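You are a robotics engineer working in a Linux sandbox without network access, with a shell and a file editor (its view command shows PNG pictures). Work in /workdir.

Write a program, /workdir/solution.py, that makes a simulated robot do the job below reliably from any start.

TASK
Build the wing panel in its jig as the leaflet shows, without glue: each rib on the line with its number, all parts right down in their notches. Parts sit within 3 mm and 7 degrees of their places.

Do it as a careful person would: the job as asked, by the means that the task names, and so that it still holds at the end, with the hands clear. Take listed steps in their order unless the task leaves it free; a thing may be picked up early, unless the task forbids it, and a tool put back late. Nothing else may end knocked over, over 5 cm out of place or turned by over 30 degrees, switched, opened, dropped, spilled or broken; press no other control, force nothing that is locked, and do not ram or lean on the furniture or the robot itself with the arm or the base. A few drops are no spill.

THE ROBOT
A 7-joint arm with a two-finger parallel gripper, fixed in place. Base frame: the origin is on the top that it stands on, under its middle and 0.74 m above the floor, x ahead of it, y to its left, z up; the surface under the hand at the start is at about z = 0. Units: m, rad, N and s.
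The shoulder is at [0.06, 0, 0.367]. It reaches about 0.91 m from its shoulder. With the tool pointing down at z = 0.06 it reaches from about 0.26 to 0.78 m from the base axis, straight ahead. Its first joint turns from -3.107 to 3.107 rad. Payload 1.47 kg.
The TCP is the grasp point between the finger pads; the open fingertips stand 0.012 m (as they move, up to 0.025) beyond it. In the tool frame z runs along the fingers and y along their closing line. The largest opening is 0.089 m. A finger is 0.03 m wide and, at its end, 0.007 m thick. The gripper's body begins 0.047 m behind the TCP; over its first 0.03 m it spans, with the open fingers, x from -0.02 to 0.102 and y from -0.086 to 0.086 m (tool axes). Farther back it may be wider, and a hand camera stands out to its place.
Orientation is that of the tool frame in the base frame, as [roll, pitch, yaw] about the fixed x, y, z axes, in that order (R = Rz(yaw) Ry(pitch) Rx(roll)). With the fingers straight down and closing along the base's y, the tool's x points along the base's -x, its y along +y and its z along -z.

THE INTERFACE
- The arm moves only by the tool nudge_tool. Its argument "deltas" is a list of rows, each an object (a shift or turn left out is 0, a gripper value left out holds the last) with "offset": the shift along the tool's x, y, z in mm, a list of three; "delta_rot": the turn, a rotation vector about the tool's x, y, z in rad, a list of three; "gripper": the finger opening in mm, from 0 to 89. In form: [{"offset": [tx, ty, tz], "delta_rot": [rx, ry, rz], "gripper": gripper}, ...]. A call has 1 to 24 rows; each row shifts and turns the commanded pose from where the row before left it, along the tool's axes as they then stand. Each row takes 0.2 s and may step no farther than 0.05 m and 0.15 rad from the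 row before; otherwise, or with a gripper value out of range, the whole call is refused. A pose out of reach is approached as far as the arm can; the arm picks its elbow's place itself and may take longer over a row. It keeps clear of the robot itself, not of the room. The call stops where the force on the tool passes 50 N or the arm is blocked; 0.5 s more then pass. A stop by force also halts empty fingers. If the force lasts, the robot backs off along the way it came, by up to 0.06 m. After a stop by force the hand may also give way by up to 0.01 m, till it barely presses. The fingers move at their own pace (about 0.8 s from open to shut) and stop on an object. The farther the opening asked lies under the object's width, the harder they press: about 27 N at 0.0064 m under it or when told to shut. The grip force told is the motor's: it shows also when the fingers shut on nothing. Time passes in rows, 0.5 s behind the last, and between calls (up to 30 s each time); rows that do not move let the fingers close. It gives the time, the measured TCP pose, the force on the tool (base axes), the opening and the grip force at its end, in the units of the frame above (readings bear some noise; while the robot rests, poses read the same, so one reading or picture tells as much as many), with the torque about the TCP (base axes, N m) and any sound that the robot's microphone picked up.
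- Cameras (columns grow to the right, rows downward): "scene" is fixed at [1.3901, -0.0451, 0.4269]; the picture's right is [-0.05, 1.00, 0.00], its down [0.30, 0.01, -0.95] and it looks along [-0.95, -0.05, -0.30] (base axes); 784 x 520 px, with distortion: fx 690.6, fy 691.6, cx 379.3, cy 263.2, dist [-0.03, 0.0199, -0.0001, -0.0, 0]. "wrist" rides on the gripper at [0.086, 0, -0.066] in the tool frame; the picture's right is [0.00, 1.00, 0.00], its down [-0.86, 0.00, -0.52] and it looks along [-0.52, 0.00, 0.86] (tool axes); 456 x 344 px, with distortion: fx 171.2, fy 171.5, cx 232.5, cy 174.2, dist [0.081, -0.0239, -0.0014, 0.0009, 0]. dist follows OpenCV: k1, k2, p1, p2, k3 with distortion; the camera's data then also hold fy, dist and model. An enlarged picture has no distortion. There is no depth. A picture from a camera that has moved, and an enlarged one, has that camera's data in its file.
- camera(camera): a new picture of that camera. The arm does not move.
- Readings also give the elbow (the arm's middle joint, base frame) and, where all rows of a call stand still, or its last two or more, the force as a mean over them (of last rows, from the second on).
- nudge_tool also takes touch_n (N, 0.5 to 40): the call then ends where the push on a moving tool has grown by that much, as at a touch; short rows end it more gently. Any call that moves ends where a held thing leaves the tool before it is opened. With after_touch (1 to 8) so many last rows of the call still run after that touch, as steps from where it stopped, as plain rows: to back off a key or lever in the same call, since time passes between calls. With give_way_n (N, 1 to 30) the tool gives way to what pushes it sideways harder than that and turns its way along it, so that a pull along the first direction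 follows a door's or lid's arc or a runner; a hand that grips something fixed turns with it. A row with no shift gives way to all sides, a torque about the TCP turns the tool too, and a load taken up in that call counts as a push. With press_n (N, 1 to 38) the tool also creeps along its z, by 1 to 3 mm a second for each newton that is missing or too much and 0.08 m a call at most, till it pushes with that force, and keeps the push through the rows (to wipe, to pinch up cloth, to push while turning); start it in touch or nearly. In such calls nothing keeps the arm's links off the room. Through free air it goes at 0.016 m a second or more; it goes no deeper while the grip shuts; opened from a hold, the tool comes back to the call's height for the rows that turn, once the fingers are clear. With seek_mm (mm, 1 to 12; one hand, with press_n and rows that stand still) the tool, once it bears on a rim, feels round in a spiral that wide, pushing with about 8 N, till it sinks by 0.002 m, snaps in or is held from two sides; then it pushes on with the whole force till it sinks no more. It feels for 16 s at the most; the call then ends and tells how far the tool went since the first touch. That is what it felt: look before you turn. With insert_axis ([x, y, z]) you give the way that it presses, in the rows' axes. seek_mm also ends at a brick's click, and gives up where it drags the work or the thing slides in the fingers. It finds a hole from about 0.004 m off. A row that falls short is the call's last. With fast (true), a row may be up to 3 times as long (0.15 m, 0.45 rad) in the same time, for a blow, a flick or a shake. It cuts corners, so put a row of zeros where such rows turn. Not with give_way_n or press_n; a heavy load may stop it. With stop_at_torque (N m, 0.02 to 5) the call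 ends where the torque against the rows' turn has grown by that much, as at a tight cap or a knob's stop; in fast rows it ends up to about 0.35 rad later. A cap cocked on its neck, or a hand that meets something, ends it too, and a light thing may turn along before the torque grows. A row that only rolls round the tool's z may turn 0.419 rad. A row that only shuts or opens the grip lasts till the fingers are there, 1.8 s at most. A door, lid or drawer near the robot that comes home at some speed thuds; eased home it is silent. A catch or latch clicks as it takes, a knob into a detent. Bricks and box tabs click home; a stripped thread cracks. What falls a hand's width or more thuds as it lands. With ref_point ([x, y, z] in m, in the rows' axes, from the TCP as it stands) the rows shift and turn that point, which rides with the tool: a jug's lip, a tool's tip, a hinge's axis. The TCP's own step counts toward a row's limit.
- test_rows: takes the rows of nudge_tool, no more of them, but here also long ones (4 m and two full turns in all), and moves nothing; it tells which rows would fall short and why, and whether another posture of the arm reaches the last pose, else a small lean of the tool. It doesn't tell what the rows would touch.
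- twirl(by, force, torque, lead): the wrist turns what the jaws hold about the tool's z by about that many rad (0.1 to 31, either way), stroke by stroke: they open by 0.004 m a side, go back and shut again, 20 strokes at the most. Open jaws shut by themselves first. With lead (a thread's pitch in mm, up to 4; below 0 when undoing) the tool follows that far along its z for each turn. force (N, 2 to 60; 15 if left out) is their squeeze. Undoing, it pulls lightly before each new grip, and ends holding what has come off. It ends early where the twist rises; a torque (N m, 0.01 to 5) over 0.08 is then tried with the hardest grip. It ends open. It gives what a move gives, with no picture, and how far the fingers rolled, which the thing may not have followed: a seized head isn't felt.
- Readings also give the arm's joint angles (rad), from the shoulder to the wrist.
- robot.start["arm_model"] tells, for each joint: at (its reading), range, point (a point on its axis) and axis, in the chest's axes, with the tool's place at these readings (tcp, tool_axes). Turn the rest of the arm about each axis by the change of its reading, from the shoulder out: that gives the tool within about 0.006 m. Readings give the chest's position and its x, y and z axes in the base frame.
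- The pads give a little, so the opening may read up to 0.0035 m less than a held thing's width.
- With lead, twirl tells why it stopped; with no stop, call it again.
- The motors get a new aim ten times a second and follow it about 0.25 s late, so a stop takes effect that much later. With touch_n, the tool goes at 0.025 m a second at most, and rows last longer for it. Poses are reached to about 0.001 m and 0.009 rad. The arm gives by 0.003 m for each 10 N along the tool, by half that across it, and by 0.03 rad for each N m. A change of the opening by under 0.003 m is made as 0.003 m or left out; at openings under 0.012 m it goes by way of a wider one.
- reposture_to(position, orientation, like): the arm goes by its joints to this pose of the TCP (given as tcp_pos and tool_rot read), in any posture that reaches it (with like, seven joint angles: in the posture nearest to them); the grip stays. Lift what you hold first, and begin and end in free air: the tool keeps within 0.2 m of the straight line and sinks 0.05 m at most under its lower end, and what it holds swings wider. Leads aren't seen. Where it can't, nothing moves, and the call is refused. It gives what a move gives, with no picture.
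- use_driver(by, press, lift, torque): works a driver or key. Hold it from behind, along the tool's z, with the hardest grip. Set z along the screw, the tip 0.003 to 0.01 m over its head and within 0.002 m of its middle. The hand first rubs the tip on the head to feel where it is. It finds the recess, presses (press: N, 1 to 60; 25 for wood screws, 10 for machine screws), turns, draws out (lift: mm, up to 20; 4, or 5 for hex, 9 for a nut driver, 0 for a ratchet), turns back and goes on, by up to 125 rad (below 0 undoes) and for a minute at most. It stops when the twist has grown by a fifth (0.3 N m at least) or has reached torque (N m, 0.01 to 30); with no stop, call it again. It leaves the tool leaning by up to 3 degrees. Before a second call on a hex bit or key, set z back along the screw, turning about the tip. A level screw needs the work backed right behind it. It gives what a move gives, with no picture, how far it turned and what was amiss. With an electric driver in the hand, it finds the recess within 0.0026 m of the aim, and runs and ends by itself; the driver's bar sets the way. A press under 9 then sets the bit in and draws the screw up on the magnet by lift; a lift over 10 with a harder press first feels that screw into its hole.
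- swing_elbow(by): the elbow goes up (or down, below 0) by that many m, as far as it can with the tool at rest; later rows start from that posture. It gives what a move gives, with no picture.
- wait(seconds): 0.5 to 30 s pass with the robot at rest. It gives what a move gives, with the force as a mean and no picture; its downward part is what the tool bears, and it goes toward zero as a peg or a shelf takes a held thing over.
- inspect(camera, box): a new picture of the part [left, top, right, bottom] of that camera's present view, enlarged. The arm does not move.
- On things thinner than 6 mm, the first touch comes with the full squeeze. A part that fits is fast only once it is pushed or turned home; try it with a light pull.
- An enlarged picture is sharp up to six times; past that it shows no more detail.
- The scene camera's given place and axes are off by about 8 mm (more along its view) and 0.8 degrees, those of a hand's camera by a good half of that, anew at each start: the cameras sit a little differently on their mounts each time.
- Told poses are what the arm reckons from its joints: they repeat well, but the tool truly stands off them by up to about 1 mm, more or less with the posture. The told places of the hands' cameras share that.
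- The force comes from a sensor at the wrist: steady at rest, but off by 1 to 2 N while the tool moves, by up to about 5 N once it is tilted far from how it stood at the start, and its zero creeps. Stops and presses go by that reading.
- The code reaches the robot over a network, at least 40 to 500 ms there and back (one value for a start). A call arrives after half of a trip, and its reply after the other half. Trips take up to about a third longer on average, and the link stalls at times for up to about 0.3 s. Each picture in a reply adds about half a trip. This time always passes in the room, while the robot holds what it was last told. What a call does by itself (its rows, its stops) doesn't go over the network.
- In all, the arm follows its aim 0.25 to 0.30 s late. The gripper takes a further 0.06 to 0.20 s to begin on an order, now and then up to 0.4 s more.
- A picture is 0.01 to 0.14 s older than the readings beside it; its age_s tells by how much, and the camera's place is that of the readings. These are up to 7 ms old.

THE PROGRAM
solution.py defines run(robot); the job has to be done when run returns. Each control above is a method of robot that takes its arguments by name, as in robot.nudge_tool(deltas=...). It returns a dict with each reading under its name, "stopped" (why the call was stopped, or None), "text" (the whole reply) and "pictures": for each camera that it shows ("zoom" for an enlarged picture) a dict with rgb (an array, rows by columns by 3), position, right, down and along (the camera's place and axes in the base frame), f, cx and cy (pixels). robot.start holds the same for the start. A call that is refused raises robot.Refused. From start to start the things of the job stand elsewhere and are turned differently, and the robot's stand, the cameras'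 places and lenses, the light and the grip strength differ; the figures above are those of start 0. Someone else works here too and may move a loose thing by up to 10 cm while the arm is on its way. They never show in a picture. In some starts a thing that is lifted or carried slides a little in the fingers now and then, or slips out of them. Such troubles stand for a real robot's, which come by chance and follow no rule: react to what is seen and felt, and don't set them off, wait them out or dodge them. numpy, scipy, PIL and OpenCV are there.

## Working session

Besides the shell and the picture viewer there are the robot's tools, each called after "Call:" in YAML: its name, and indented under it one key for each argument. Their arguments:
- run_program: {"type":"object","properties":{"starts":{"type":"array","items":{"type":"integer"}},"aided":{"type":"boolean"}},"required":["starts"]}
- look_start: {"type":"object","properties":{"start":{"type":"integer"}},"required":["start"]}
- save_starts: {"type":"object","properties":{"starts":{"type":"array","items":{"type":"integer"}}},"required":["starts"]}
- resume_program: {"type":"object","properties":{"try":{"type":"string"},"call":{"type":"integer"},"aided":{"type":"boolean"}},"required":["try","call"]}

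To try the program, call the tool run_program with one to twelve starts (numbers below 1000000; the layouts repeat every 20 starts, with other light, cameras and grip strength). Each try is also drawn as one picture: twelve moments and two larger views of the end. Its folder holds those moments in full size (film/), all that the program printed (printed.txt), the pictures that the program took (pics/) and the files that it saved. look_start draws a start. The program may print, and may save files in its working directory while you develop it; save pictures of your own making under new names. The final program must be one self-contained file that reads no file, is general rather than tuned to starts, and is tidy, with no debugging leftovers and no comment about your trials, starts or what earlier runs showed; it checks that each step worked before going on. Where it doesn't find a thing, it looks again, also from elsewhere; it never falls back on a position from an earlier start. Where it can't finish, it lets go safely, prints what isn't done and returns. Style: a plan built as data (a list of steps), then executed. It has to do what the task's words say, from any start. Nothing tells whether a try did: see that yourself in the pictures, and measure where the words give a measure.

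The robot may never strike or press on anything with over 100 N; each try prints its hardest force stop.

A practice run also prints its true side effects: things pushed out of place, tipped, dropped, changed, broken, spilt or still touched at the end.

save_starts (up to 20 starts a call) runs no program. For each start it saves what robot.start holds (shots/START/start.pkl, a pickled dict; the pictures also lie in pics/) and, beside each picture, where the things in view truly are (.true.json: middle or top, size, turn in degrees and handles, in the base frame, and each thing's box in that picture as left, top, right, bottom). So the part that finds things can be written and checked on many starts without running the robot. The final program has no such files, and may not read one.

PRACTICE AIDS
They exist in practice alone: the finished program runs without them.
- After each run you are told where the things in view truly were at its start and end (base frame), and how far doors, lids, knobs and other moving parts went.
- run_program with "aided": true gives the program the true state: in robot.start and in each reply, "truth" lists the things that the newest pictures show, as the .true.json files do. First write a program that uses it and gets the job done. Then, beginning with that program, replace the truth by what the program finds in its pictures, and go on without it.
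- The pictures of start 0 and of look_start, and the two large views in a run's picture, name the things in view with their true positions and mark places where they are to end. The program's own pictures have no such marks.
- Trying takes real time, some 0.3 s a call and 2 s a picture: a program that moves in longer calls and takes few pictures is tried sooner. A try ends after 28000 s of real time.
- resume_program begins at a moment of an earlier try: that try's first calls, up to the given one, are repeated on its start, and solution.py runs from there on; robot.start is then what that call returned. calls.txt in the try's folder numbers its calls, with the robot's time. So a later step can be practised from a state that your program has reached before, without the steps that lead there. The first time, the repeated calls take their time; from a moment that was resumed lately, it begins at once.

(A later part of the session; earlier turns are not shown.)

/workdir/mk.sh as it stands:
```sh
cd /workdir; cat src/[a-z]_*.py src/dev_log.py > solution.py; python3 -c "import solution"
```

```bash
cd /workdir && cat src/g_build.py
```

```text
# ---------------------------------------------------------------- handling parts

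SPARE = 14 * MM             # how much wider than a part the fingers open
HOVER = 0.04                # over a part or its seat
CARRYING_HEIGHT = 0.09      # of the TCP
STRIP_HOVER = 0.03          # strips, which roll and bounce if they fall, are kept lower:
STRIP_CLEARANCE = 0.044     # their lowest corner just clears the ribs
ROLLING_PLACE = frame((0, 71 * MM, 0), (0, 0, SWEEP))      # on the plan, between the blocks
ROLLING_LEAN = 0.73
ROLLING_STROKE = ((11, 0), (23, 0), (35, 5), (37, 20))      # onward and up, in mm
RIB_GRIP = -25 * MM         # behind the spar notches
PITCHES = np.arange(-3, 4) * 0.15
HOLDER_MIDDLE = -8 * MM
TOLERANCE = 3 * MM
UPRIGHT = np.cos(0.35)
PATIENCE = 3000             # seconds for the whole job
IN_HAND = [MM, 0.5 * MM, 5 * MM, 0.005, 0.1, 0.005]        # how a held part may have slid
IN_JIG = [0.2 * MM, 2 * MM, MM, 0.01, 0.01, 0.02]          # the play of a seated part


def hover_of(part):
    return HOVER if part.is_rib else STRIP_HOVER


def section_of(part, axes, place):
    """The bounds, in the axes, of the piece of the part that the pads cover at a place along it."""
    points = carry(inverse(axes) @ part.pose, part.shape.points)
    section = points[np.abs(points[:, 0] - place) < 15 * MM]
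    return section.min(0), section.max(0)


class Grasp:
    """A pose of the tool astride a part, which stands upright in the given axes.

    The pads meet it at a place along it, with the fingertips so far above its underside.
    """

    def __init__(self, part, axes, above, place, way, pitch, lean):
        low, high = section_of(part, axes, place)
        self.width = round(high[1] - low[1], 4)
        turned = frame(turn=(lean, 0, 0)) @ pointing_down((0, 0, 0), way) @ frame(turn=(0, pitch, 0))
        pads = carry(turned, (0, 0, fingertip_depth(self.width) - 8 * MM))
        lowest = carry(turned, hand(self.width + SPARE).corners)[:, 2].min()
        middle = (place - pads[0], (low[1] + high[1]) / 2 - pads[1], low[2] + above - lowest)
        self.tool = axes @ frame(middle) @ turned
        upward = (axes @ frame(turn=(lean, 0, 0)))[:3, 2]
        self.hover = leaned_into_reach(frame(upward * hover_of(part)) @ self.tool)
        tips = box((-7 * MM, 7 * MM), (-self.width / 2, self.width / 2), [fingertip_depth(self.width)])
        heights = carry(frame(middle) @ turned, tips)[:, 2].reshape(2, 2)
        self.depth = high[2] - heights.min(0).max()     # how far down its sides both pads reach
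        self.rise = high[2] - low[2] - above            # of the part over the lowest fingertip
        self.lowest = carry(axes, (*middle[:2], low[2] + above))


def twist(pose, way):
    """How far the hand's last joint is turned when the hand is lined up with the pose."""
    return abs(wrapped(heading_of(pose) + way - bearing_of(pose[:3, 3])))


def easier_way(pose):
    return min((0, np.pi), key=functools.partial(twist, pose))


def fingertips_at(axes, place):
    """The tool's pose with the shut fingertips at a place in the axes, lined up with them."""
    return raised(axes @ pointing_down(place, easier_way(axes)), fingertip_depth(0))


def plainest_first(poses, best_place, places, pitches, leans):
    """All options (place, way, pitch, lean) for a grasp that serves at each of the poses."""
    twists = {way: max(twist(pose, way) for pose in poses) for way in (0, np.pi)}

    def cost(option):
        place, way, pitch, lean = option
        return (60 * abs(place - best_place) + 0.3 * twists[way] + 5 * (twists[way] > 2.9)
                + abs(pitch) + 10 * abs(lean))

    return sorted(itertools.product(places, twists, pitches, leans), key=cost)


def seating_options(part, seat):
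    """Yields options (above, place, way, pitch, lean), the best first. A hand that leans far
    twists a rib in its slot, so a shallow grasp comes before that."""
    if part.is_rib:
        middle, places, pitches = RIB_GRIP, RIB_GRIP + np.arange(-10, 11) * 4 * MM, PITCHES
        kinds = ((4 * MM, 5), (13 * MM, 0), (4 * MM, 14))
    else:
        middle, places, pitches, kinds = 0, np.arange(-40, 41) * 3 * MM, [0], ((2 * MM, 0),)
    for above, steps in kinds:
        leans = np.arange(-steps, steps + 1) * 0.02
        for option in plainest_first((part.pose, seat), middle, places, pitches, leans):
            yield above, *option


def squared_up(part, held):
    """The part's pose in the tool's frame once the pads lie flat on its sides."""
    pads = np.array([0, 0, fingertip_depth(part.width) - 8 * MM])
    side = held[:3, 1] * np.sign(held[1, 1])
    turned = frame(pads, np.cross(side, (0, 1, 0))) @ frame(-pads) @ held
    return frame((0, -carry(turned, part.middle)[1], 0)) @ turned


def between_pads(part, held):
    """Whether a part with this pose in the tool's frame is still in the fingers' grip."""
    x, _, z = carry(held, part.shape.points).T
    return np.any((np.abs(x) < 10 * MM) & (z < fingertip_depth(part.width) - 1.5 * MM))


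def levelled(part):
    """Level axes at a part, with x along it."""
    return frame(part.pose[:3, 3], (0, 0, heading_of(part.pose)))


def roll_of(part):
    """By how much a part is rolled about its length; upside down counts as a positive roll."""
    return wrapped(np.arctan2(part.pose[2, 1], part.pose[2, 2]) - np.pi / 4) + np.pi / 4


def resting(part, pose, height):
    """The pose, raised or lowered until the part's lowest corner is at that height."""
    return raised(pose, height - carry(pose, part.shape.corners)[:, 2].min())


def balance_point(part):
    """The place along a part of its centre of mass."""
    volumes = [ConvexHull(solid).volume for solid in part.shape.solids]
    return np.average([solid[:, 0].mean() for solid in part.shape.solids], weights=volumes)


def ways_to_drag(part, jig):
    """Yields level axes with y away from the jig, a place along the part, and shifts in mm.

    A rib beside its holder is drawn lengthwise, where the holder is low. Otherwise the part is
    drawn aside and back a little, which leaves room on both of its sides.
    """
    axes = levelled(part)
    if axes[:3, 1] @ (axes - jig)[:3, 3] < 0:
        axes = half_turned(axes)
    ends = carry(inverse(axes), sorted(ends_of(part, part.pose), key=jig[:3, 1].dot))[:, 0]
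    if part.is_rib and part.home is not None and abs(axes[:3, 0] @ part.home[:3, 0]) > 0.9:
        forward = np.sign(ends[0])
        place = carry(inverse(axes) @ part.home, (HOLDER_MIDDLE, 0, 0))[0] - 18 * MM * forward
        if min(ends) < place < max(ends):
            yield axes, place, [(36 * forward, 0, 0)]
    for place in [RIB_GRIP * axes[:3, 0] @ part.pose[:3, 0]] if part.is_rib else 0.8 * ends:
        yield axes, place, [(0, 30, 0), (0, 20, 0)]


class Builder:
    """Takes parts from where they lie and sets them into the jig."""

    def __init__(self, robot):
        self.arm = Arm(robot)
        self.parts = kit()
        self.bench = Bench(self.arm, self.parts)
        self.in_hand = None         # the part in the fingers,
        self.held = None            # its pose in the tool's frame,
        self.taken_from = None      # and its pose before it was taken
        self.bad_grasps = []
        self.built = 0              # how many of the parts have been seated so far
        self.stirred = False        # whether they may have shifted since they were looked over

    def can_work_at(self, part, tool, width, spare=SPARE):
        """Whether the arm gets there, with the fingers, open or shut, clear of all but the part."""
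        if not (in_reach(tool) and in_reach(raised(tool, HOVER))) or any(
                np.linalg.norm((tool - bad)[:3, 3]) < 13 * MM for bad in self.bad_grasps):
            return False
        bench, back = self.bench, inverse(tool)
        points = np.vstack([carry(back @ pose, shape.points)
                            for shape, pose in bench.known(but=part) + [(BLOCKS, bench.jig)]])
        points = points[np.linalg.norm(points, axis=1) < 0.09]
        return not any(hand(opening).holds(points, 0.8 * MM).any()
                       for opening in (width, width + spare))

    def seating_grasp(self, part, place=None):
        """The plainest grasp that serves both for taking the part and for setting it down in its
        seat or at another place, or None."""
        seat = self.bench.seat_of(part) if place is None else place
        for option in seating_options(part, seat):
            grasp = Grasp(part, part.pose, *option)
            if grasp.depth > 5 * MM and self.can_work_at(part, grasp.tool, grasp.width):
                held = squared_up(part, inverse(grasp.tool) @ part.pose)
                if self.can_work_at(part, seat @ inverse(held), grasp.width):
                    log('  grasp', np.round(option, 3))
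                    return grasp
        return None

    def tipping_grasp(self, part):
        """A grasp on the edges of a rib that lies flat, at its balance point, or None."""
        if not part.is_rib or abs(part.pose[2, 1]) < 0.995:
            return None
        axes = levelled(part)
        way = 0 if part.pose[:3, 2] @ axes[:3, 1] > 0 else np.pi
        grasp = Grasp(part, axes, 0, balance_point(part), way, 0, 0)
        usable = twist(axes, way) < 2.9 and self.can_work_at(part, grasp.tool, grasp.width)
        return grasp if usable else None

    def rolling_grasp(self, part):
        """A shallow grasp on an edge strip that does not lie on its underside, or None."""
        if part.is_rib or part.is_spar or abs(roll_of(part)) < 0.7:
            return None
        axes = part.pose @ frame(turn=(-roll_of(part), 0, 0))
        places = np.arange(-10, 11) * 4 * MM
        for option in plainest_first((axes, self.rolling_pose(part, 0)), 0, places, [0], [0]):
            grasp = Grasp(part, axes, 7.6 * MM, *option)
            if self.can_work_at(part, grasp.tool, grasp.width):
                return grasp
        return None

    def rolling_pose(self, part, lean):
        """A pose on the plan for such a strip, in which a lean to the front brings its top up."""
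        jig, roll = self.bench.jig, roll_of(part)
        pose = (jig @ ROLLING_PLACE @ frame(turn=(lean, 0, 0)) @ frame(turn=(0, 0, np.pi * (roll > 0)))
                @ frame(turn=(roll, 0, 0)) @ frame(-part.middle))
        return resting(part, pose, jig[2, 3])

    def any_grasp(self, part):
        """The plainest grasp from above on a part that may lie in any way, or None."""
        axes = levelled(part)
        places = np.arange(part.low[0] + 8 * MM, part.high[0] - 8 * MM, 5 * MM) * np.hypot(*part.pose[:2, 0])
        options = plainest_first([axes], balance_point(part), places, PITCHES, np.arange(-5, 6) * 0.04)
        for above in np.array([-5, 0, 2, 5, 10, 14, 18]) * MM if part.is_rib else [0.3 * part.high[2]]:
            for option in options:
                grasp = Grasp(part, axes, above - abs(option[3]) * 0.04, *option)
                if (grasp.depth > 2.6 * MM and self.bench.height_of(grasp.lowest) > -2 * MM
                        and self.can_work_at(part, grasp.tool, grasp.width)):
                    log('  any grasp', above, np.round(option, 3))
                    return grasp
        return None

    def approach(self, part, grasp):
        """Brings the open fingers over the part, and makes sure that it is still there."""
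        arm = self.arm
        arm.travel(grasp.hover, CARRYING_HEIGHT, opening=grasp.width + SPARE)
        shot = arm.shoot(arm.wrist, room_round(part, part.pose))
        seen, edges = fit([shot], [part.shape], part.pose, [3 * MM] * 3 + [0.003, 0.003, 0.02],
                          (3, 1.5, 1), self.bench.known(but=part))
        log('  hover', round(agreement(edges), 2), np.round(step_between(part.pose, seen) / MM, 1))
        if agreement(edges) < 0.6 or apart(part, seen, part.pose) > 3 * MM:
            raise Trouble(f'the {part.name} is no longer where it was')

    def take(self, part, grasp, fallen=False):
        """Takes the part up. Beside a fallen part the fingers feel their way down to whatever
        it lies on."""
        arm = self.arm
        self.approach(part, grasp)
        idle = arm.weigh()
        if fallen:
            arm.go(raised(grasp.tool, grasp.rise + 8 * MM))
            astride = arm.press_down(raised(grasp.tool, MM), 3) < grasp.depth - 2.5 * MM
            arm.follow([raised(arm.aim, MM)])
        else:
            astride = arm.follow([grasp.tool], touch_n=8)
        if not astride:
            self.bad_grasps.append(grasp.tool)
            raise Trouble(f'the fingers met something on their way to the {part.name}')
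        arm.grip(0)
        log('  shut', arm.opening, np.round(step_between(grasp.tool, arm.at) / MM, 1), arm.force)
        self.in_hand, self.held, self.taken_from = part, inverse(arm.at) @ part.pose, part.pose
        part.home = part.pose if part.home is None else part.home
        part.pose, part.done = None, False
        if not self.holds() or (not fallen and abs(arm.opening - part.width) > 3 * MM):
            self.bad_grasps.append(grasp.tool)
            self.let_go(self.taken_from)
            raise Trouble(f'the fingers did not close on the {part.name}')
        if not fallen:
            self.held = squared_up(part, self.held)
        gripped = arm.aim
        self.draw_out()
        if not arm.follow([grasp.hover], stride=0.008):
            raise Trouble(arm.stopped)
        load = idle - arm.weigh()
        log('  load', round(load, 2))
        if load > 0.95:
            self.bad_grasps.append(grasp.tool)
            arm.follow([gripped], touch_n=8)
            self.let_go(self.taken_from)
            raise Trouble(f'something else comes up with the {part.name}')

    def draw_out(self):
        """If the held part is a rib in its notches, wiggles it up out of them. Friction takes the
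        strips along, but they drop back at each turn."""
        arm, part = self.arm, self.in_hand
        seat = self.bench.seat_of(part)
        if part.is_rib and apart(part, arm.at @ self.held, seat) < 16 * MM:
            self.stirred = True
            wiggles = [frame((1.5 * side * seat[:3, 1] + (0, 0, 2.5 * step)) * MM) @ arm.aim
                       for step, side in enumerate((1, -1) * 3 + (0,), 1)]
            if not arm.follow(wiggles, stride=0.0015):
                raise Trouble(arm.stopped)

    def holds(self):
        return self.in_hand is not None and self.arm.opening > SHUT

    def carry_to(self, tool):
        """Carries what is held to a pose of the tool; a long strip is turned in the open."""
        arm, part, height = self.arm, self.in_hand, CARRYING_HEIGHT
        if not part.is_rib:
            height = resting(part, arm.aim @ self.held, STRIP_CLEARANCE).dot(inverse(self.held))[2, 3]
            if abs(wrapped(heading_of(tool) - heading_of(arm.aim))) > 0.5:
                open_space = (*carry(self.bench.jig, (0, -0.1, 0))[:2], height)
                for turned in (arm.aim, tool):
< truncated lines 305-335 >
...ox((0, 0.11), (-0.02, 0.02), (0.005,)))),
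                 *bench.from_afar(room_round(part, arm.at @ self.held, 0.03))]
        pads = frame((0, 0, fingertip_depth(part.width) - 4 * MM))
        best, seen = 0.35, self.held
        for tilt, slide in itertools.product((0, -0.12, 0.12, -0.3, 0.3), (0, 6, 12, 18)):
            guess = pads @ frame((0, 0, slide * MM), (0, tilt, 0)) @ inverse(pads) @ self.held
            for reaches in ((1.5, 1, 1), (3, 1.5, 1, 1), (6, 4, 2.5, 1.5, 1, 1)):
                pose, edges = fit(shots, [part.shape], arm.at @ guess, IN_HAND, reaches, bench.known())
                held = squared_up(part, inverse(arm.at) @ pose)
                merit = agreement(edges, inner=1) - min(25 * apart(part, held, self.held), 0.15)
                if merit > best and between_pads(part, held):
                    best, seen = merit, held
            if best > 0.65:
                break
        log('  in hand', round(best, 2), tilt, slide, np.round(step_between(self.held, seen) / MM, 1))
        if not wary or apart(part, seen, self.held) > 4.5 * MM:
            self.held = seen

    def is_down(self, seat):
        """Whether the held part, which has met something early, has come to its seat after all."""
        self.look_in_hand(wary=False)
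        return apart(self.in_hand, self.arm.at @ self.held, seat) < TOLERANCE

    def seat(self, part, grasp):
        """Takes the part to its seat, presses it lightly home and lets go."""
        seat = self.bench.seat_of(part)
        self.take(part, grasp)
        for wary in (True, False, False):
            self.carry_over(seat)
            self.look_in_hand(wary)
            if self.lower(seat, 13) or self.is_down(seat):
                self.let_go(seat)
                return
            log('  JAM')
            self.draw_out()
        self.lay_down(self.taken_from)
        self.look_over()
        raise Trouble(f'the {part.name} met something on its way down')

    def laying_place(self, part):
        """Level axes on a free surface for a part that lies awkwardly."""
        bench = self.bench
        if not part.is_rib and not any(other.done for other in self.parts[2:]):
            spot = bench.jig @ ROLLING_PLACE
        elif not part.is_rib and part.home is not None:
            spot = part.home
        else:
            spot = bench.clear_spot(part)
        if not part.is_rib and spot[:3, 0] @ part.pose[:3, 0] < 0:
            spot = half_turned(spot)
        return spot @ frame((-part.middle[0], 0, 0))

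    def fetch(self, part, grasp):
        """Lays a part that lies awkwardly where there is room round it. A rib that would be left
        standing on its head is pushed over."""
        arm, spot = self.arm, self.laying_place(part)
        pose = resting(part, spot @ inverse(levelled(part)) @ part.pose, spot[2, 3])
        self.take(part, grasp, fallen=True)
        self.carry_over(pose)
        self.lower(pose, 4)
        if part.is_rib and pose[2, 2] < 0 and arm.opening < 8 * MM:
            arm.grip(arm.opening + SPARE)
            over = raised(arm.aim, 13 * MM - (arm.aim[2, 3] - fingertip_depth(0)))
            arm.follow([over, frame(0.02 * spot[:3, 1]) @ over], stride=0.005, touch_n=5)
            pose = None
        self.let_go(pose)

    def way_out(self, part, axes):
        """How far a strip has to go along x of the axes for the fingers to get at its end, or None."""
        grasp = Grasp(part, axes, 0.3 * part.high[2], part.high[0] - 9 * MM, easier_way(axes), 0, 0)
        for far in np.arange(10, 80, 2) * MM:
            if all(self.can_work_at(part, frame(shift * axes[:3, 0]) @ grasp.tool, grasp.width)
                   for shift in (far - 3 * MM, far + 3 * MM)):
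                return far
        return None

    def pushing_stroke(self, part):
        """Poses in which the shut fingertips push a hemmed-in strip along its length, until one
        end stands free of its neighbours; or None."""
        both_ways = [] if part.is_rib else [levelled(part), half_turned(levelled(part))]
        ways_out = [(far, axes) for axes in both_ways if (far := self.way_out(part, axes))]
        for far, axes in sorted(ways_out, key=lambda way_out: way_out[0]):
            low, high = section_of(part, axes, -HALF_SPAN * MM)
            for height, aside in itertools.product(np.arange(low[2] + 2 * MM, high[2] - 2 * MM, MM),
                                                   np.array([0, 2, -2, 4, -4, 6, -6]) * MM):
                tips = (low[0] - 15 * MM, (low[1] + high[1]) / 2 + aside, height)
                stroke = [fingertips_at(axes, tips + np.array([shift, 0, 0]))
                          for shift in np.linspace(-5 * MM, far, 4)]
                if all(self.can_work_at(part, tool, 0, spare=0) for tool in stroke):
                    log('  push', np.round(tips, 3), far)
                    return stroke
        return None

    def push_out(self, part, stroke):
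        arm = self.arm
        arm.travel(raised(stroke[0], HOVER), CARRYING_HEIGHT, opening=0)
        if arm.follow(stroke, touch_n=5):
            way = (stroke[-1] - stroke[0])[:3, 3]
            part.pose = frame(way - 5 * MM * unit(way)) @ part.pose
        else:
            self.bad_grasps.append(stroke[0])
        arm.go(arm.lifted_to(CARRYING_HEIGHT))

    def dragging_stroke(self, part):
        """Poses in which the shut fingertips, pressed on a part that lies on the bench, draw it out
        of the gap beside the board; or None."""
        if carry(part.pose, part.shape.corners)[:, 2].min() > 3 * MM:
            return None
        for axes, place, shifts in ways_to_drag(part, self.bench.jig):
            low, high = section_of(part, axes, place)
            for inner in max((high[1] - low[1]) / 2, 9 * MM) + np.array([0, 2, 4]) * MM:
                stroke = [fingertips_at(axes, np.array([place, low[1] + inner, high[2]]) + shift)
                          for shift in np.array([(0, 0, 0), *shifts]) * MM]
                if all(self.can_work_at(part, tool, 0, spare=0) for tool in (stroke[0], stroke[-1])):
                    log('  drag', place, shifts)
                    return stroke
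        return None

    def drag_out(self, part, stroke):
        arm = self.arm
        arm.travel(raised(stroke[0], HOVER), CARRYING_HEIGHT, opening=0)
        idle = arm.weigh()
        arm.go(raised(stroke[0], 1.5 * MM))
        for _ in range(15):
            if arm.force[2] - idle < 2:
                arm.follow([raised(arm.aim, -0.3 * MM)])
        arm.follow([tool @ inverse(stroke[0]) @ arm.aim for tool in stroke[1:]], stride=0.003, touch_n=10)
        part.pose, part.left_at = None, arm.at[:3, 3]
        arm.follow([arm.lifted_to(CARRYING_HEIGHT)])
        arm.aim = arm.at

    def roll_over(self, part, grasp):
        """Rolls an edge strip by a quarter turn. It is leaned onto one corner and drawn along the
        plan; on the way the fingers open a little, and the upper one pushes it over that corner."""
        arm, onward = self.arm, -(self.bench.jig @ ROLLING_PLACE)[:3, 1]
        level, leaned = (self.rolling_pose(part, lean) for lean in (0, ROLLING_LEAN))
        self.take(part, grasp, fallen=True)
        self.carry_over(level)
        self.lower(leaned, 3)
        stroke = [frame((far * onward + (0, 0, high)) * MM) @ arm.aim for far, high in ROLLING_STROKE]
        arm.follow(stroke, arm.opening + 3.5 * MM, opening_row=2)
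        self.let_go()

    def stand_up(self, part, grasp):
        """Stands a flat rib up. Held by its edges with the hand turned just past level, it tips
        onto the lower pad as the fingers open, and they then close on its faces."""
        arm, spot = self.arm, self.bench.clear_spot(part)
        self.take(part, grasp, fallen=True)
        self.carry_to(pointing_down(TIPPING_PLACE, 0))
        for angle in np.radians(np.arange(101, 110, 2)):
            arm.go(pointing_down(TIPPING_PLACE, 0) @ frame(turn=(angle, 0, 0)))
            arm.grip(arm.opening + 4 * MM)
            arm.grip(0)
            log('  tipped', np.degrees(angle), arm.opening)
            if arm.opening < 8 * MM:
                break
        put = pointing_down(spot[:3, 3] + (0, 0, fingertip_depth(part.width)), heading_of(spot))
        arm.go(pointing_down(TIPPING_PLACE, 0), raised(put, HOVER), raised(put, 0.015))
        arm.press_down(put, 3)
        arm.follow([raised(arm.aim, MM)])
        arm.grip(arm.opening + 8 * MM)      # it drops the last bit, and is set straight again
        arm.grip(0)
        self.let_go()

    def is_seated(self, part):
        seat = self.bench.seat_of(part)
        if part.is_spar and part.pose[:3, 0] @ seat[:3, 0] < 0:
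            part.pose = half_turned(part.pose)
        log('  misfit', round(apart(part, part.pose, seat) / MM, 1))
        return apart(part, part.pose, seat) < TOLERANCE

    def install(self, part):
        """Looks at the part and brings it a step nearer to its seat, until it sits there."""
        log(part.name)
        for _ in range(6):
            if self.arm.time > PATIENCE:
                raise Trouble('the job has taken too long')
            self.bench.locate(part)
            part.done = self.is_seated(part)
            if part.done:
                self.built = max(self.built, self.parts.index(part) + 1)
                self.bad_grasps.clear()
                return self.look_over() if self.stirred else None
            log('  roll', round(np.degrees(roll_of(part))), np.round(carry(inverse(self.bench.jig) @ part.pose, part.middle) / MM))
            self.uncover(part)
            if part.pose[2, 2] > UPRIGHT and (grasp := self.seating_grasp(part)):
                self.seat(part, grasp)
            elif grasp := self.tipping_grasp(part):
                self.stand_up(part, grasp)
            elif grasp := self.rolling_grasp(part):
                self.roll_over(part, grasp)
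            elif grasp := self.any_grasp(part):
                self.fetch(part, grasp)
            elif stroke := self.dragging_stroke(part):
                self.drag_out(part, stroke)
            elif stroke := self.pushing_stroke(part):
                self.push_out(part, stroke)
            else:
                self.make_room(part)
        raise Trouble(f'the {part.name} does not come to sit right')

    def take_away(self, part, place):
        """Takes an upright part to a place where one of its kind has lain before."""
        self.bench.locate(part)
        if place[:3, 0] @ part.pose[:3, 0] < 0 and not part.is_rib:
            place = half_turned(place)
        if not (grasp := self.seating_grasp(part, place)):
            raise Trouble(f'the fingers cannot get at the {part.name}')
        self.take(part, grasp)
        self.lay_down(place)

    def uncover(self, part):
        """Takes off the parts that were built over this one."""
        for later in self.parts[:max(self.parts.index(part), 2):-1]:
            if later.done and not (later.is_rib and part.is_rib):
                self.take_away(later, later.home)

    def make_room(self, part):
        """Clears away the closest neighbour of a part that cannot be grasped. A loose rib is seated
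        ahead of its turn, a seated one goes back to its holder, and a loose strip goes to the
        place that the part has left."""
        def gap(other):
            return distance.cdist(*(carry(p.pose, p.shape.points) for p in (part, other))).min()

        neighbours = [other for other in self.parts if other is not part and other.pose is not None
                      and other.is_rib == part.is_rib and (other.is_rib or not other.done)]
        for other in sorted(neighbours, key=gap):
            if gap(other) < 0.035 and other.pose[2, 2] > UPRIGHT and self.seating_grasp(other):
                log('  room', other.name)
                if other.is_rib and not other.done:
                    return self.install(other)
                if (place := other.home if other.is_rib else part.home) is not None:
                    return self.take_away(other, place)
        raise Trouble(f'the fingers cannot get at the {part.name}')

    def look_over(self):
        """Checks that the parts that have been seated still sit right, and seats them again if not."""
        bench, shots = self.bench, []
        for line in (-0.02, 0.07):
            shots += bench.close_ups(carry(bench.jig, [(-0.165, line, 0.01), (0.165, line, 0.01)]), 0.055)
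        shots += bench.from_afar(carry(bench.jig, RIM.corners))
        self.stirred = False
        for part in self.parts:
            if part.done:
                seat = bench.seat_of(part)
                pose, edges = fit(shots, [part.shape], seat, IN_JIG, (2, 1.5, 1), bench.known(but=part))
                log('  over', part.name, round(agreement(edges), 2), round(agreement(edges, 1), 2), round(apart(part, pose, seat) / MM, 1))
                part.done = agreement(edges) > 0.58 and apart(part, pose, seat) < TOLERANCE
        for part in self.parts[:self.built]:
            if not part.done:
                self.install(part)

    def clear_hand(self):
        """Puts back what is still held, or else sets it down where it is; lifts the hand clear."""
        arm = self.arm
        if self.holds():
            with contextlib.suppress(Trouble):
                self.lay_down(self.taken_from)
        with contextlib.suppress(Trouble):
            if self.holds():
                arm.follow([raised(arm.aim, 0.03 - arm.aim[2, 3])], stride=0.005, touch_n=4)
                self.let_go()
            if self.in_hand:
                self.in_hand.left_at, self.in_hand = arm.at[:3, 3], None
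            arm.go(arm.lifted_to(LOOKING_HEIGHT))


# ---------------------------------------------------------------- the plan

TRIES = 8


def make_plan(builder):
    """The steps of the job, as pairs of a name and an action."""
    plan = [('find the jig', builder.bench.find_jig), ('measure the jig', builder.bench.measure_jig)]
    stages = {'strips': builder.parts[:3], 'ribs': builder.parts[3:-1], 'panel': builder.parts[-1:]}
    for stage, parts in stages.items():
        plan += [(f'seat the {part.name}', functools.partial(builder.install, part)) for part in parts]
        plan.append((f'look the {stage} over', builder.look_over))
    return plan


def carry_out(builder, name, action):
    """Tries a step a few times, and tells whether it is done."""
    for _ in range(TRIES):
        try:
            action()
            return True
        except Trouble as trouble:
            log('TROUBLE', trouble)
            print(f'Trying to {name}: {trouble}.')
            builder.clear_hand()
    return False


def execute(builder, plan):
    while plan and carry_out(builder, *plan[0]):
        plan.pop(0)
    builder.clear_hand()
    if plan:
        print('Not done:', '; '.join(name for name, _ in plan) + '.')
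    else:
        print('The wing panel is built.')


def run(robot):
    builder = Builder(robot)
    execute(builder, make_plan(builder))
```

```bash
cd /workdir && sed -n 300,340p src/g_build.py; echo ------; grep -n "" runs/058_start167/log.txt | sed -n 40,130p; cat mkres.py
```

```text
        if not part.is_rib:
            height = resting(part, arm.aim @ self.held, STRIP_CLEARANCE).dot(inverse(self.held))[2, 3]
            if abs(wrapped(heading_of(tool) - heading_of(arm.aim))) > 0.5:
                open_space = (*carry(self.bench.jig, (0, -0.1, 0))[:2], height)
                for turned in (arm.aim, tool):
                    arm.travel(pointing_down(open_space, heading_of(turned)), height)
        arm.travel(tool, height)
        if not self.holds():
            raise Trouble(f'the {part.name} has slipped out of the fingers')

    def carry_over(self, pose):
        """Carries what is held until it hovers over the pose."""
        self.carry_to(raised(pose @ inverse(self.held), hover_of(self.in_hand)))

    def lower(self, pose, firm):
        """Lowers the held part to the pose, pressing no harder than firm; tells if it got there."""
        put = pose @ inverse(self.held)
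        self.arm.go(raised(put, hover_of(self.in_hand)))
        return self.arm.press_down(put, firm) < 3 * MM

    def let_go(self, pose=None):
        """Opens the fingers and draws them up from the part, which should be at the pose."""
        arm, part = self.arm, self.in_hand
        arm.grip(arm.opening + SPARE)
        part.pose, part.left_at, self.in_hand = pose, arm.at[:3, 3], None
        arm.go(arm.lifted_to(arm.aim[2, 3] + HOVER))

    def lay_down(self, pose):
        self.carry_over(pose)
        self.lower(pose, 4)
        self.let_go(pose)

    def look_in_hand(self, wary):
        """Takes the cameras' word for how the part is held; if wary, only where it has plainly slid."""
        arm, bench, part = self.arm, self.bench, self.in_hand
        shots = [arm.shoot(arm.wrist, carry(arm.at, box((0, 0.11), (-0.02, 0.02), (0.005,)))),
                 *bench.from_afar(room_round(part, arm.at @ self.held, 0.03))]
        pads = frame((0, 0, fingertip_depth(part.width) - 4 * MM))
        best, seen = 0.35, self.held
        for tilt, slide in itertools.product((0, -0.12, 0.12, -0.3, 0.3), (0, 6, 12, 18)):
            guess = pads @ frame((0, 0, slide * MM), (0, tilt, 0)) @ inverse(pads) @ self.held
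------
40:[99] lower spar
41:[105]        | lower spar 17035 1.00 1.00 [-0.    0.01  1.  ] 136 | lower spar 17035 1.00 1.00 [-0.    0.01  1.  ] 136 | lower spar 14584 0.69 0.48 [-0.    0.74  0.67] 136
42:[105]   refit lower spar [1.   0.99 1.   1.  ] [-0.  -0.2 -0.   0.4 -0.1  0.2]
43:[105]   misfit 145.3
44:[105]   roll 1 [ -18. -142.    4.]
45:[105]   grasp [0.002 0.    3.142 0.    0.   ]
46:[107]   hover 1.0 [ 0.2  0.   0.7 -0.  -0.1 -1.4]
47:[110]   shut 0.0079 [-0.7 -0.3  0.   0.2  1.2  1. ] [ 0.2 -0.1  0. ]
48:[112]   load 0.1
49:[115]   in hand 0.97 0 0 [ 0.3  0.  -0.   0.  -3.2  0. ]
50:[117]   ease [-0.2  0.5  0.5] [-0.4 -0.4  0.1]
51:[118]   ease [-0.2  0.4 -0.3] [-0.1  0.2  0.6]
52:[119]   ease [-0.1  0.3 -0.3] [-1.5  0.9  4.5]
53:[129]        | lower spar 24334 0.93 0.94 [0.   0.03 1.  ] 135 | lower spar 24334 0.93 0.94 [0.   0.03 1.  ] 135 | lower spar 19953 0.52 0.38 [-0.    0.72  0.69] 135
54:[129]   refit lower spar [0.96 0.96 0.99 1.   0.81] [-0.5  0.5 -0.2 27.7 -0.1  1.9]
55:[129]   misfit 1.0
56:[129] trailing edge
57:[135]        | trailing edge 24626 0.95 0.96 [-0.    0.01  1.  ] 136 | trailing edge 24626 0.95 0.96 [-0.    0.01  1.  ] 136
58:[135]   refit trailing edge [0.95 0.96 0.95 0.94] [ 0.1 -0.1 -0.1 -0.8 -0.1  0.2]
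59:[135]   misfit 226.4
60:[135]   roll 1 [ -19. -106.    6.]
61:[135]   grasp [0.002 0.    3.142 0.    0.   ]
62:[137]   hover 0.98 [-0.3 -0.1  0.3  0.  -0.2 -1.3]
63:[140]   shut 0.0129 [-1.2  0.1  0.2  3.3  3.1 -1.2] [ 0.3 -0.1  0.1]
64:[142]   load 0.2
65:[145]   in hand 0.9 0 0 [-0.5 -0.  -0.2 -0.  -0.4  0. ]
66:[147]   ease [ 0.2 -0.1  2.2] [-1.4  1.5  2.7]
67:[148]   ease [ 0.3 -0.1  2.1] [-3.1  2.5  8.2]
68:[149]   ease [ 0.3 -0.1  2.1] [-3.3  3.  12.5]
69:[150]   ease [ 0.3 -0.1  2. ] [-4.7  4.1 17.3]
70:[160]        | trailing edge 31283 0.89 0.92 [-0.    0.02  1.  ] 127 | trailing edge 31283 0.89 0.92 [-0.    0.02  1.  ] 127
71:[160]   refit trailing edge [0.77 0.91 0.85 0.98 0.91] [ 0.4  0.4 -0.1 16.5  0.3 -0. ]
72:[160]   misfit 0.6
73:[173]   over leading edge 0.85 0.87 0.8
74:[173]   over lower spar 0.92 0.94 0.6
75:[173]   over trailing edge 0.92 0.94 0.5
76:[173] rib 1
77:[177]        | rib 1 4175 0.97 0.98 [-0.   -0.02  1.  ] 45
78:[177]   refit rib 1 [0.95 1.  ] [-0.   0.  -0.1  1.4  0.3 -0.2]
79:[177]   misfit 148.2
80:[177]   roll -1 [-292.    9.    6.]
81:[177]   grasp [ 0.004 -0.025  0.     0.3   -0.04 ]
82:[179]   hover 1.0 [ 0.1 -0.6  0.8  0.3  0.2 -0.1]
83:[182]   shut 0.004 [ 1.4 -0.2  0.1  0.6  2.5  1. ] [ 0.2 -0.6  0.6]
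84:[183]     ~ nudge_tool stopped in row 5: the held thing left the tool; the commanded pose is now the measured one []
85:[183] TROUBLE stopped in row 5: the held thing left the tool; the commanded pose is now the measured one
86:[184] rib 1
87:[190]        | rib 1 4185 0.97 0.97 [-0.   -0.01  1.  ] 45 | rib 2 4107 0.92 0.93 [-0.01 -0.01  1.  ] 45 | rib 2 3634 0.74 0.72 [ 0.02  0.02 -1.  ] 45
88:[190]   identify [ 0.683 -0.39   0.018] rib 1 0.97
89:[190]   misfit 149.1
90:[190]   roll -1 [-293.    8.    7.]
91:[190]   grasp [ 0.004 -0.025  0.     0.3   -0.04 ]
92:[192]   hover 1.0 [ 0.4 -0.1  0.3  0.3  0.1 -0.2]
93:[195]   shut 0.004 [-0.1  0.3 -0.2 -0.1 -0.1 -2.3] [ 0.1 -0.5  1.1]
94:[197]   load 0.2
95:[200]   in hand 0.87 0 0 [-0.1 -0.   0.1 -0.  -6.8  0. ]
96:[202]   ease [0.2 0.1 1.8] [0.  0.1 0. ]
97:[203]   ease [ 0.1 -0.8  0.1] [0.  0.3 1.3]
98:[204]   ease [ 0.1 -0.8  0.1] [-1.6  0.1  4.3]
99:[212]        | rib 1 21336 0.99 0.94 [ 0. -0.  1.] 45
100:[212]   refit rib 1 [0.99 1.   0.99] [-0.9 -0.5 -0.2 -1.2 -2.3  0.6]
101:[212]   misfit 1.2
102:[212] rib 2
103:[216]        | rib 2 5682 0.96 0.95 [0. 0. 1.] 16
104:[216]   refit rib 2 [0.92 1.  ] [-0.1 -0.   0.4  1.8 -1.  -0.3]
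105:[216]   misfit 450.9
106:[216]   roll 0 [308.   7.   7.]
107:[216]   grasp [ 0.004 -0.025  0.    -0.3    0.   ]
108:[218]   hover 1.0 [ 0.2  0.7 -0.3  0.1  0.1 -1.2]
109:[221]   shut 0.004 [-1.5  0.9 -0.7 -4.7 -1.1 -1.1] [ 0.7  1.  -0.1]
110:[223]   load 0.1
111:[226]   in hand 0.9 0 0 [ 0.2  0.   0.4 -0.  -2.8  0. ]
112:[228]   ease [-1.  -0.7  1.4] [ 0.1 -0.2  0. ]
113:[229]   ease [-0.9 -0.5 -0.3] [-0.2 -0.1  1.2]
114:[230]   ease [-0.7 -0.6 -0.3] [-1.6  0.4  4.7]
115:[240]        | rib 2 21718 0.99 0.92 [0. 0. 1.] 45
116:[240]   refit rib 2 [0.99 0.99 1.  ] [-0.3  0.1 -0.   0.5 -2.1  4.5]
117:[240]   misfit 0.6
118:[240] rib 3
119:[244]        | rib 3 4998 0.93 0.94 [-0.   -0.01  1.  ] 46
120:[244]   refit rib 3 [0.93 0.93] [ 0.2 -1.3  0.4 -1.3 -1.  12.5]
121:[244]   misfit 267.3
122:[244]   roll 0 [-328.    3.    7.]
123:[244]   grasp [ 0.004 -0.025  0.     0.15  -0.22 ]
124:[246]   hover 0.96 [ 0.   0.1 -0.2 -0.   0.   0.1]
125:[249]   shut 0.004 [-0.8 -0.7 -1.5  0.5 -3.3  2.2] [0.2 0.2 0.8]
126:[251]   load 0.1
127:[254]   in hand 0.91 0 0 [ 0.1 -0.  -0.1 -1.8 -5.9 -0. ]
128:[256]   ease [-0.2 -0.1  0.2] [-0.2 -0.2  0. ]
129:[257]   ease [ 0.1 -0.1 -0.1] [-0.7  0.2  2.4]
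130:[258]   ease [ 0.2 -0.2 -0.2] [-2.4  1.2  7. ]
"""mkres.py rundir first_part [count] [extra code file]: a dev solution.py that goes on from a logged state"""
import sys,pickle,base64,os,numpy as np
os.system('sh mk.sh')
from solution import *
L=pickle.load(open(sys.argv[1]+'/log.pkl','rb'))
first=int(sys.argv[2]);count=int(sys.argv[3]) if len(sys.argv)>3 else 12
k,n,p,tool,o=[s for s in L['shots'] if s[1]=='wrist'][-1]
cams={n:(m,g,{k:(v.shape if k=='rgb' else v) for k,v in lens.items()}) for n,(m,g,lens) in L['cams'].items()}
parts=L.get('first',L['parts'])
st=dict(jig=L['jig'],cams=cams,parts=parts,wot=inverse(tool)@told_pose(p))
extra=open(sys.argv[4]).read() if len(sys.argv)>4 else 'def prelude(b): pass\n'
open('solution.py','a').write(f'''
import base64
LOOK=1
_ST=pickle.loads(base64.b64decode({base64.b64encode(pickle.dumps(st))!r}))
{extra}
def _run(robot):
    lens={{n:dict(c[2],rgb=np.zeros(c[2]['rgb'],np.uint8)) for n,c in _ST['cams'].items()}}
    robot.start=dict(robot.wait(seconds=0.5),pictures=lens)
    b=Builder(robot);a=b.arm;a.wrist_on_tool=_ST['wot']
    for c in (a.wrist,a.scene): c.mount,c.gains=_ST['cams'][c.name][:2]
    b.bench.jig=_ST['jig'];b.bench.scene_usable=True
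    for i,p in enumerate(b.parts):
        p.pose=_ST['parts'][p.name] if i>={first} else b.bench.seat_of(p);p.done=i<{first}
    b.built={first}
    prelude(b)
    plan=make_plan(b);execute(b,plan[2+{first}:2+min(12,{first+count})]+plan[-1:]*LOOK)
''')
```

```bash
cd /workdir && grep -n "" runs/058_start167/log.txt | sed -n 130,215p | cut -c1-200; sed -n 268,345p runs/058_start167/calls.txt | cut -c1-110; cat tmp/pre.py
```

```text
130:[258]   ease [ 0.2 -0.2 -0.2] [-2.4  1.2  7. ]
131:[266]        | rib 3 19938 0.99 0.91 [ 0. -0.  1.] 45
132:[266]   refit rib 3 [1.   0.99 0.97] [ 0.4 -0.6  0.1 -0.7 -2.   2.8]
133:[266]   misfit 1.0
134:[266] rib 4
135:[270]        | rib 4 4168 0.97 0.95 [ 0. -0.  1.] 46
136:[270]   refit rib 4 [0.93 1.  ] [-1.1 -3.1  0.  -4.   0.1 12.3]
137:[270]   misfit 209.1
138:[270]   roll 0 [-227.    1.    7.]
139:[270]   grasp [ 0.004 -0.025  0.     0.     0.   ]
140:[272]   hover 1.0 [ 0.2  0.4 -0.3 -0.1  0.1  0.3]
141:[275]   shut 0.004 [ 0.2 -0.   0.7  3.5  1.7 -3.1] [0.2 0.6 0.9]
142:[276]     ~ nudge_tool stopped in row 5: the held thing left the tool; the commanded pose is now the measured one []
143:[276] TROUBLE stopped in row 5: the held thing left the tool; the commanded pose is now the measured one
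144:[277] rib 4
145:[283]   neighbour rib 6 0.04 0.96 [-1.  -2.8  0.   1.9 -0.  17.1]
146:[283]        | rib 6 -7 0.97 0.96 [0. 0. 1.] 46 | rib 7 -16 0.98 0.94 [-0.  0.  1.] 46 | rib 8 -23 0.97 0.94 [-0.01  0.    1.  ] 46
147:[283]   identify [ 0.671 -0.359  0.018] rib 6 0.96
148:[283]        | rib 4 8120 0.67 0.73 [ 0.02  1.   -0.04] 51 | rib 5 7899 0.65 0.73 [ 0.03  1.   -0.04] 51 | rib 4 8032 0.84 0.67 [ 0.07  0.75 -0.66] 50
149:[283]        | rib 4 8276 0.94 0.79 [ 0.05  0.91 -0.41] 51 | rib 4 8115 0.67 0.73 [ 0.02  1.   -0.08] 51 | rib 4 7897 0.64 0.52 [0.   0.96 0.27] 51
150:[283]   identify [ 0.621 -0.315  0.018] rib 4 0.79
151:[283]   misfit 192.5
152:[283]   roll 114 [-196.   -0.   -5.]
153:[283]   any grasp 0.01 [ 0.032  0.    -0.3    0.04 ]
154:[287]   hover 0.79 [-1.6 -0.3  0.   0.2  0.1  5.7]
155:[290]   ease [-1.8  1.  -1.4] [-0.3  0.  -1.2]
156:[291]   ease [-1.4  0.8 -2.2] [-0.4  0.2  1.2]
157:[292]   ease [-1.2  0.7 -2.3] [-2.   0.5  4.6]
158:[295]   shut 0.004 [ 0.6 -1.5  2.8  5.6 -2.3 -0.4] [0.8 1.  0.6]
159:[297]   load 0.1
160:[301]     ~ nudge_tool stopped in row 15: the force on the tool changed by as much as was asked; the commanded pose now lies on the row's line, as far along as the tool got []
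161:[301]   ease [ 0.5 -1.3  0.8] [-0.3  0.3  0.7]
162:[302]   ease [ 0.7 -1.1  0.6] [-1.2 -0.4  4.8]
163:[309]        | rib 4 -3065 0.22 0.27 [ 0.07  0.92 -0.37] 105
164:[309]   refit rib 4 [0.22 0.21] [  8.8  11.5  -3.3 -39.7  26.3  17.3]
165:[315]        | rib 4 7928 0.98 0.98 [ 0.06  0.   -1.  ] 106 | rib 6 7443 0.87 0.89 [ 0.06  0.01 -1.  ] 106 | rib 4 6691 0.62 0.60 [-0.04  0.01  1.  ] 106
166:[315]   identify [0.455 0.091 0.018] rib 4 0.98
167:[315]   misfit 333.0
168:[315]   roll 180 [ 208. -170.   -1.]
169:[315]   any grasp -0.005 [-0.083  0.     0.     0.   ]
170:[319]   hover 1.0 [ 0.2 -0.2 -0.3  0.1 -0.   0.7]
171:[322]   ease [-0.5 -0.2  1.5] [0.2 0.  0.2]
172:[323]   ease [ 0.1 -0.3  0.8] [-0.9 -0.3  3.7]
173:[326]   shut 0.004 [-0.3  0.  -1.8 -1.6 -1.  -0.7] [0.5 0.4 0.5]
174:[328]   load 0.2
175:[331]   ease [-0.2  0.3  1.4] [ 0.  -0.1 -0.1]
176:[332]   ease [-0.3  0.3 -0.8] [0.3 0.1 0.1]
177:[333]   ease [-0.1  0.4 -1.2] [-1.3  0.1  4.4]
178:[340]        | rib 4 8292 0.98 0.98 [ 0.07  0.   -1.  ] 105
179:[340]   refit rib 4 [0.99 0.97] [ 0.1 -0.8  0.2  0.5  5.1 -6.7]
180:[340]   misfit 344.1
181:[340]   roll 180 [ 219. -172.   -1.]
182:[340]   any grasp -0.005 [-0.083  0.     0.     0.   ]
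183:[344]   hover 1.0 [ 0.3 -0.4 -0.3 -0.1 -0.  -0.8]
184:[347]   ease [-0.1  0.5  0.8] [-0.1  0.   1.2]
185:[348]   ease [-0.1  0.5  0.7] [-1.6 -0.3  5.5]
186:[351]   shut 0.004 [ 0.6  0.  -1.7  0.6 -2.   0.6] [0.5 0.4 0.8]
187:[353]   load 0.1
188:[356]   ease [ 0.8 -0.4  0.2] [-0.1 -0.1  0.1]
189:[357]   ease [ 0.5  0.  -1. ] [-0.8 -0.1  2.5]
190:[358]   ease [ 0.5  0.  -1. ] [-2.8 -0.4  8.3]
191:[365]        | rib 4 8388 0.97 0.97 [ 0.07  0.   -1.  ] 104
192:[365]   refit rib 4 [0.99 0.94] [0.1 0.  0.4 0.2 0.1 1.9]
193:[365]   misfit 345.7
194:[365]   roll 180 [ 220. -175.   -1.]
195:[365]   any grasp -0.005 [-0.083  0.     0.     0.   ]
196:[369]   hover 1.0 [ 0.4 -0.2 -0.5  0.1 -0.1 -1.3]
197:[372]   ease [-0.   0.4  1.1] [-0.1  0.2  0.2]
198:[373]   ease [0.1 0.4 0.7] [-1.2  0.1  4.4]
199:[376]   shut 0.004 [ 0.4  0.3 -1.7 -3.6 -0.   1. ] [0.7 0.6 1. ]
200:[378]   load -0.1
201:[381]   ease [1.2 0.4 0.5] [0.  0.3 0.2]
202:[382]   ease [ 1.3  0.5 -0.3] [-0.4 -0.3  1. ]
203:[383]   ease [ 1.6  0.5 -0.7] [-1.2 -1.1  4.6]
204:[390]        | rib 4 8373 0.98 0.98 [ 0.07  0.   -1.  ] 105
205:[390]   refit rib 4 [0.99 0.96] [ 1.   1.3  0.5  0.3  0.5 -5.8]
206:[390]   misfit 346.2
207:[390]   roll 180 [ 221. -173.   -1.]
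208:[390]   any grasp -0.005 [-0.083  0.     0.     0.   ]
209:[394]   hover 1.0 [-0.  -0.3 -0.2  0.  -0.  -1.6]
210:[397]   ease [-0.4 -0.2  1. ] [-0.1 -0.3  0. ]
211:[398]   ease [-0.2 -0.1  0.8] [-1.6 -0.3  5.2]
212:[401]   shut 0.004 [-0.  -0.2 -1.8 -1.6 -0.   0.5] [0.7 0.3 0.6]
213:[403]   load -0.1
214:[406]   ease [0.6 0.1 0.7] [ 0.   0.1 -0.1]
215:[407]   ease [ 0.6  0.1 -0.8] [-0.1  0.   1.2]
268 379.6 s inspect
269 381.3 s nudge_tool
270 381.4 s inspect
271 383.2 s nudge_tool
272 383.3 s inspect
273 384.7 s wait
274 387.0 s nudge_tool
275 388.2 s nudge_tool
276 390.1 s nudge_tool
277 391.4 s nudge_tool
278 393.2 s nudge_tool
279 393.4 s inspect
280 395.6 s nudge_tool
281 395.6 s inspect
282 397.4 s nudge_tool
283 397.4 s inspect
284 422.2 s nudge_tool
285 422.3 s inspect
286 426.8 s nudge_tool
287 426.9 s inspect
288 428.4 s wait
289 429.2 s nudge_tool
290 431.1 s nudge_tool
291 432.0 s nudge_tool
292 432.9 s nudge_tool
293 433.7 s nudge_tool
294 434.5 s nudge_tool
295 435.7 s nudge_tool
296 437.3 s nudge_tool
297 438.8 s wait
298 442.4 s nudge_tool
299 443.2 s nudge_tool
300 444.0 s nudge_tool
301 448.0 s nudge_tool
302 448.8 s nudge_tool
303 449.6 s nudge_tool
304 450.9 s nudge_tool
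305 451.9 s nudge_tool
306 455.1 s nudge_tool
307 455.2 s inspect
308 456.9 s nudge_tool
309 457.0 s inspect
310 459.5 s nudge_tool
311 459.6 s inspect
312 461.7 s nudge_tool
313 461.8 s inspect
314 463.5 s nudge_tool
315 463.6 s inspect
316 469.3 s nudge_tool
317 469.4 s inspect
318 472.3 s nudge_tool
319 472.4 s inspect
320 473.9 s wait
321 474.7 s nudge_tool
322 477.5 s nudge_tool
323 478.4 s nudge_tool
324 479.2 s nudge_tool
325 480.0 s nudge_tool
326 481.2 s nudge_tool
327 482.8 s nudge_tool
328 484.2 s wait
329 485.5 s nudge_tool
330 486.4 s nudge_tool
331 489.8 s nudge_tool
332 490.6 s nudge_tool
333 491.5 s nudge_tool
334 492.3 s nudge_tool
335 493.5 s nudge_tool
336 494.6 s nudge_tool
337 497.6 s nudge_tool
338 497.7 s inspect
339 499.3 s nudge_tool
340 499.4 s inspect
341 501.9 s nudge_tool
342 502.0 s inspect
343 504.9 s nudge_tool
344 505.0 s inspect
345 506.5 s wait
def prelude(b):
    for p in b.parts: p.home=_ST['parts'][p.name]
```

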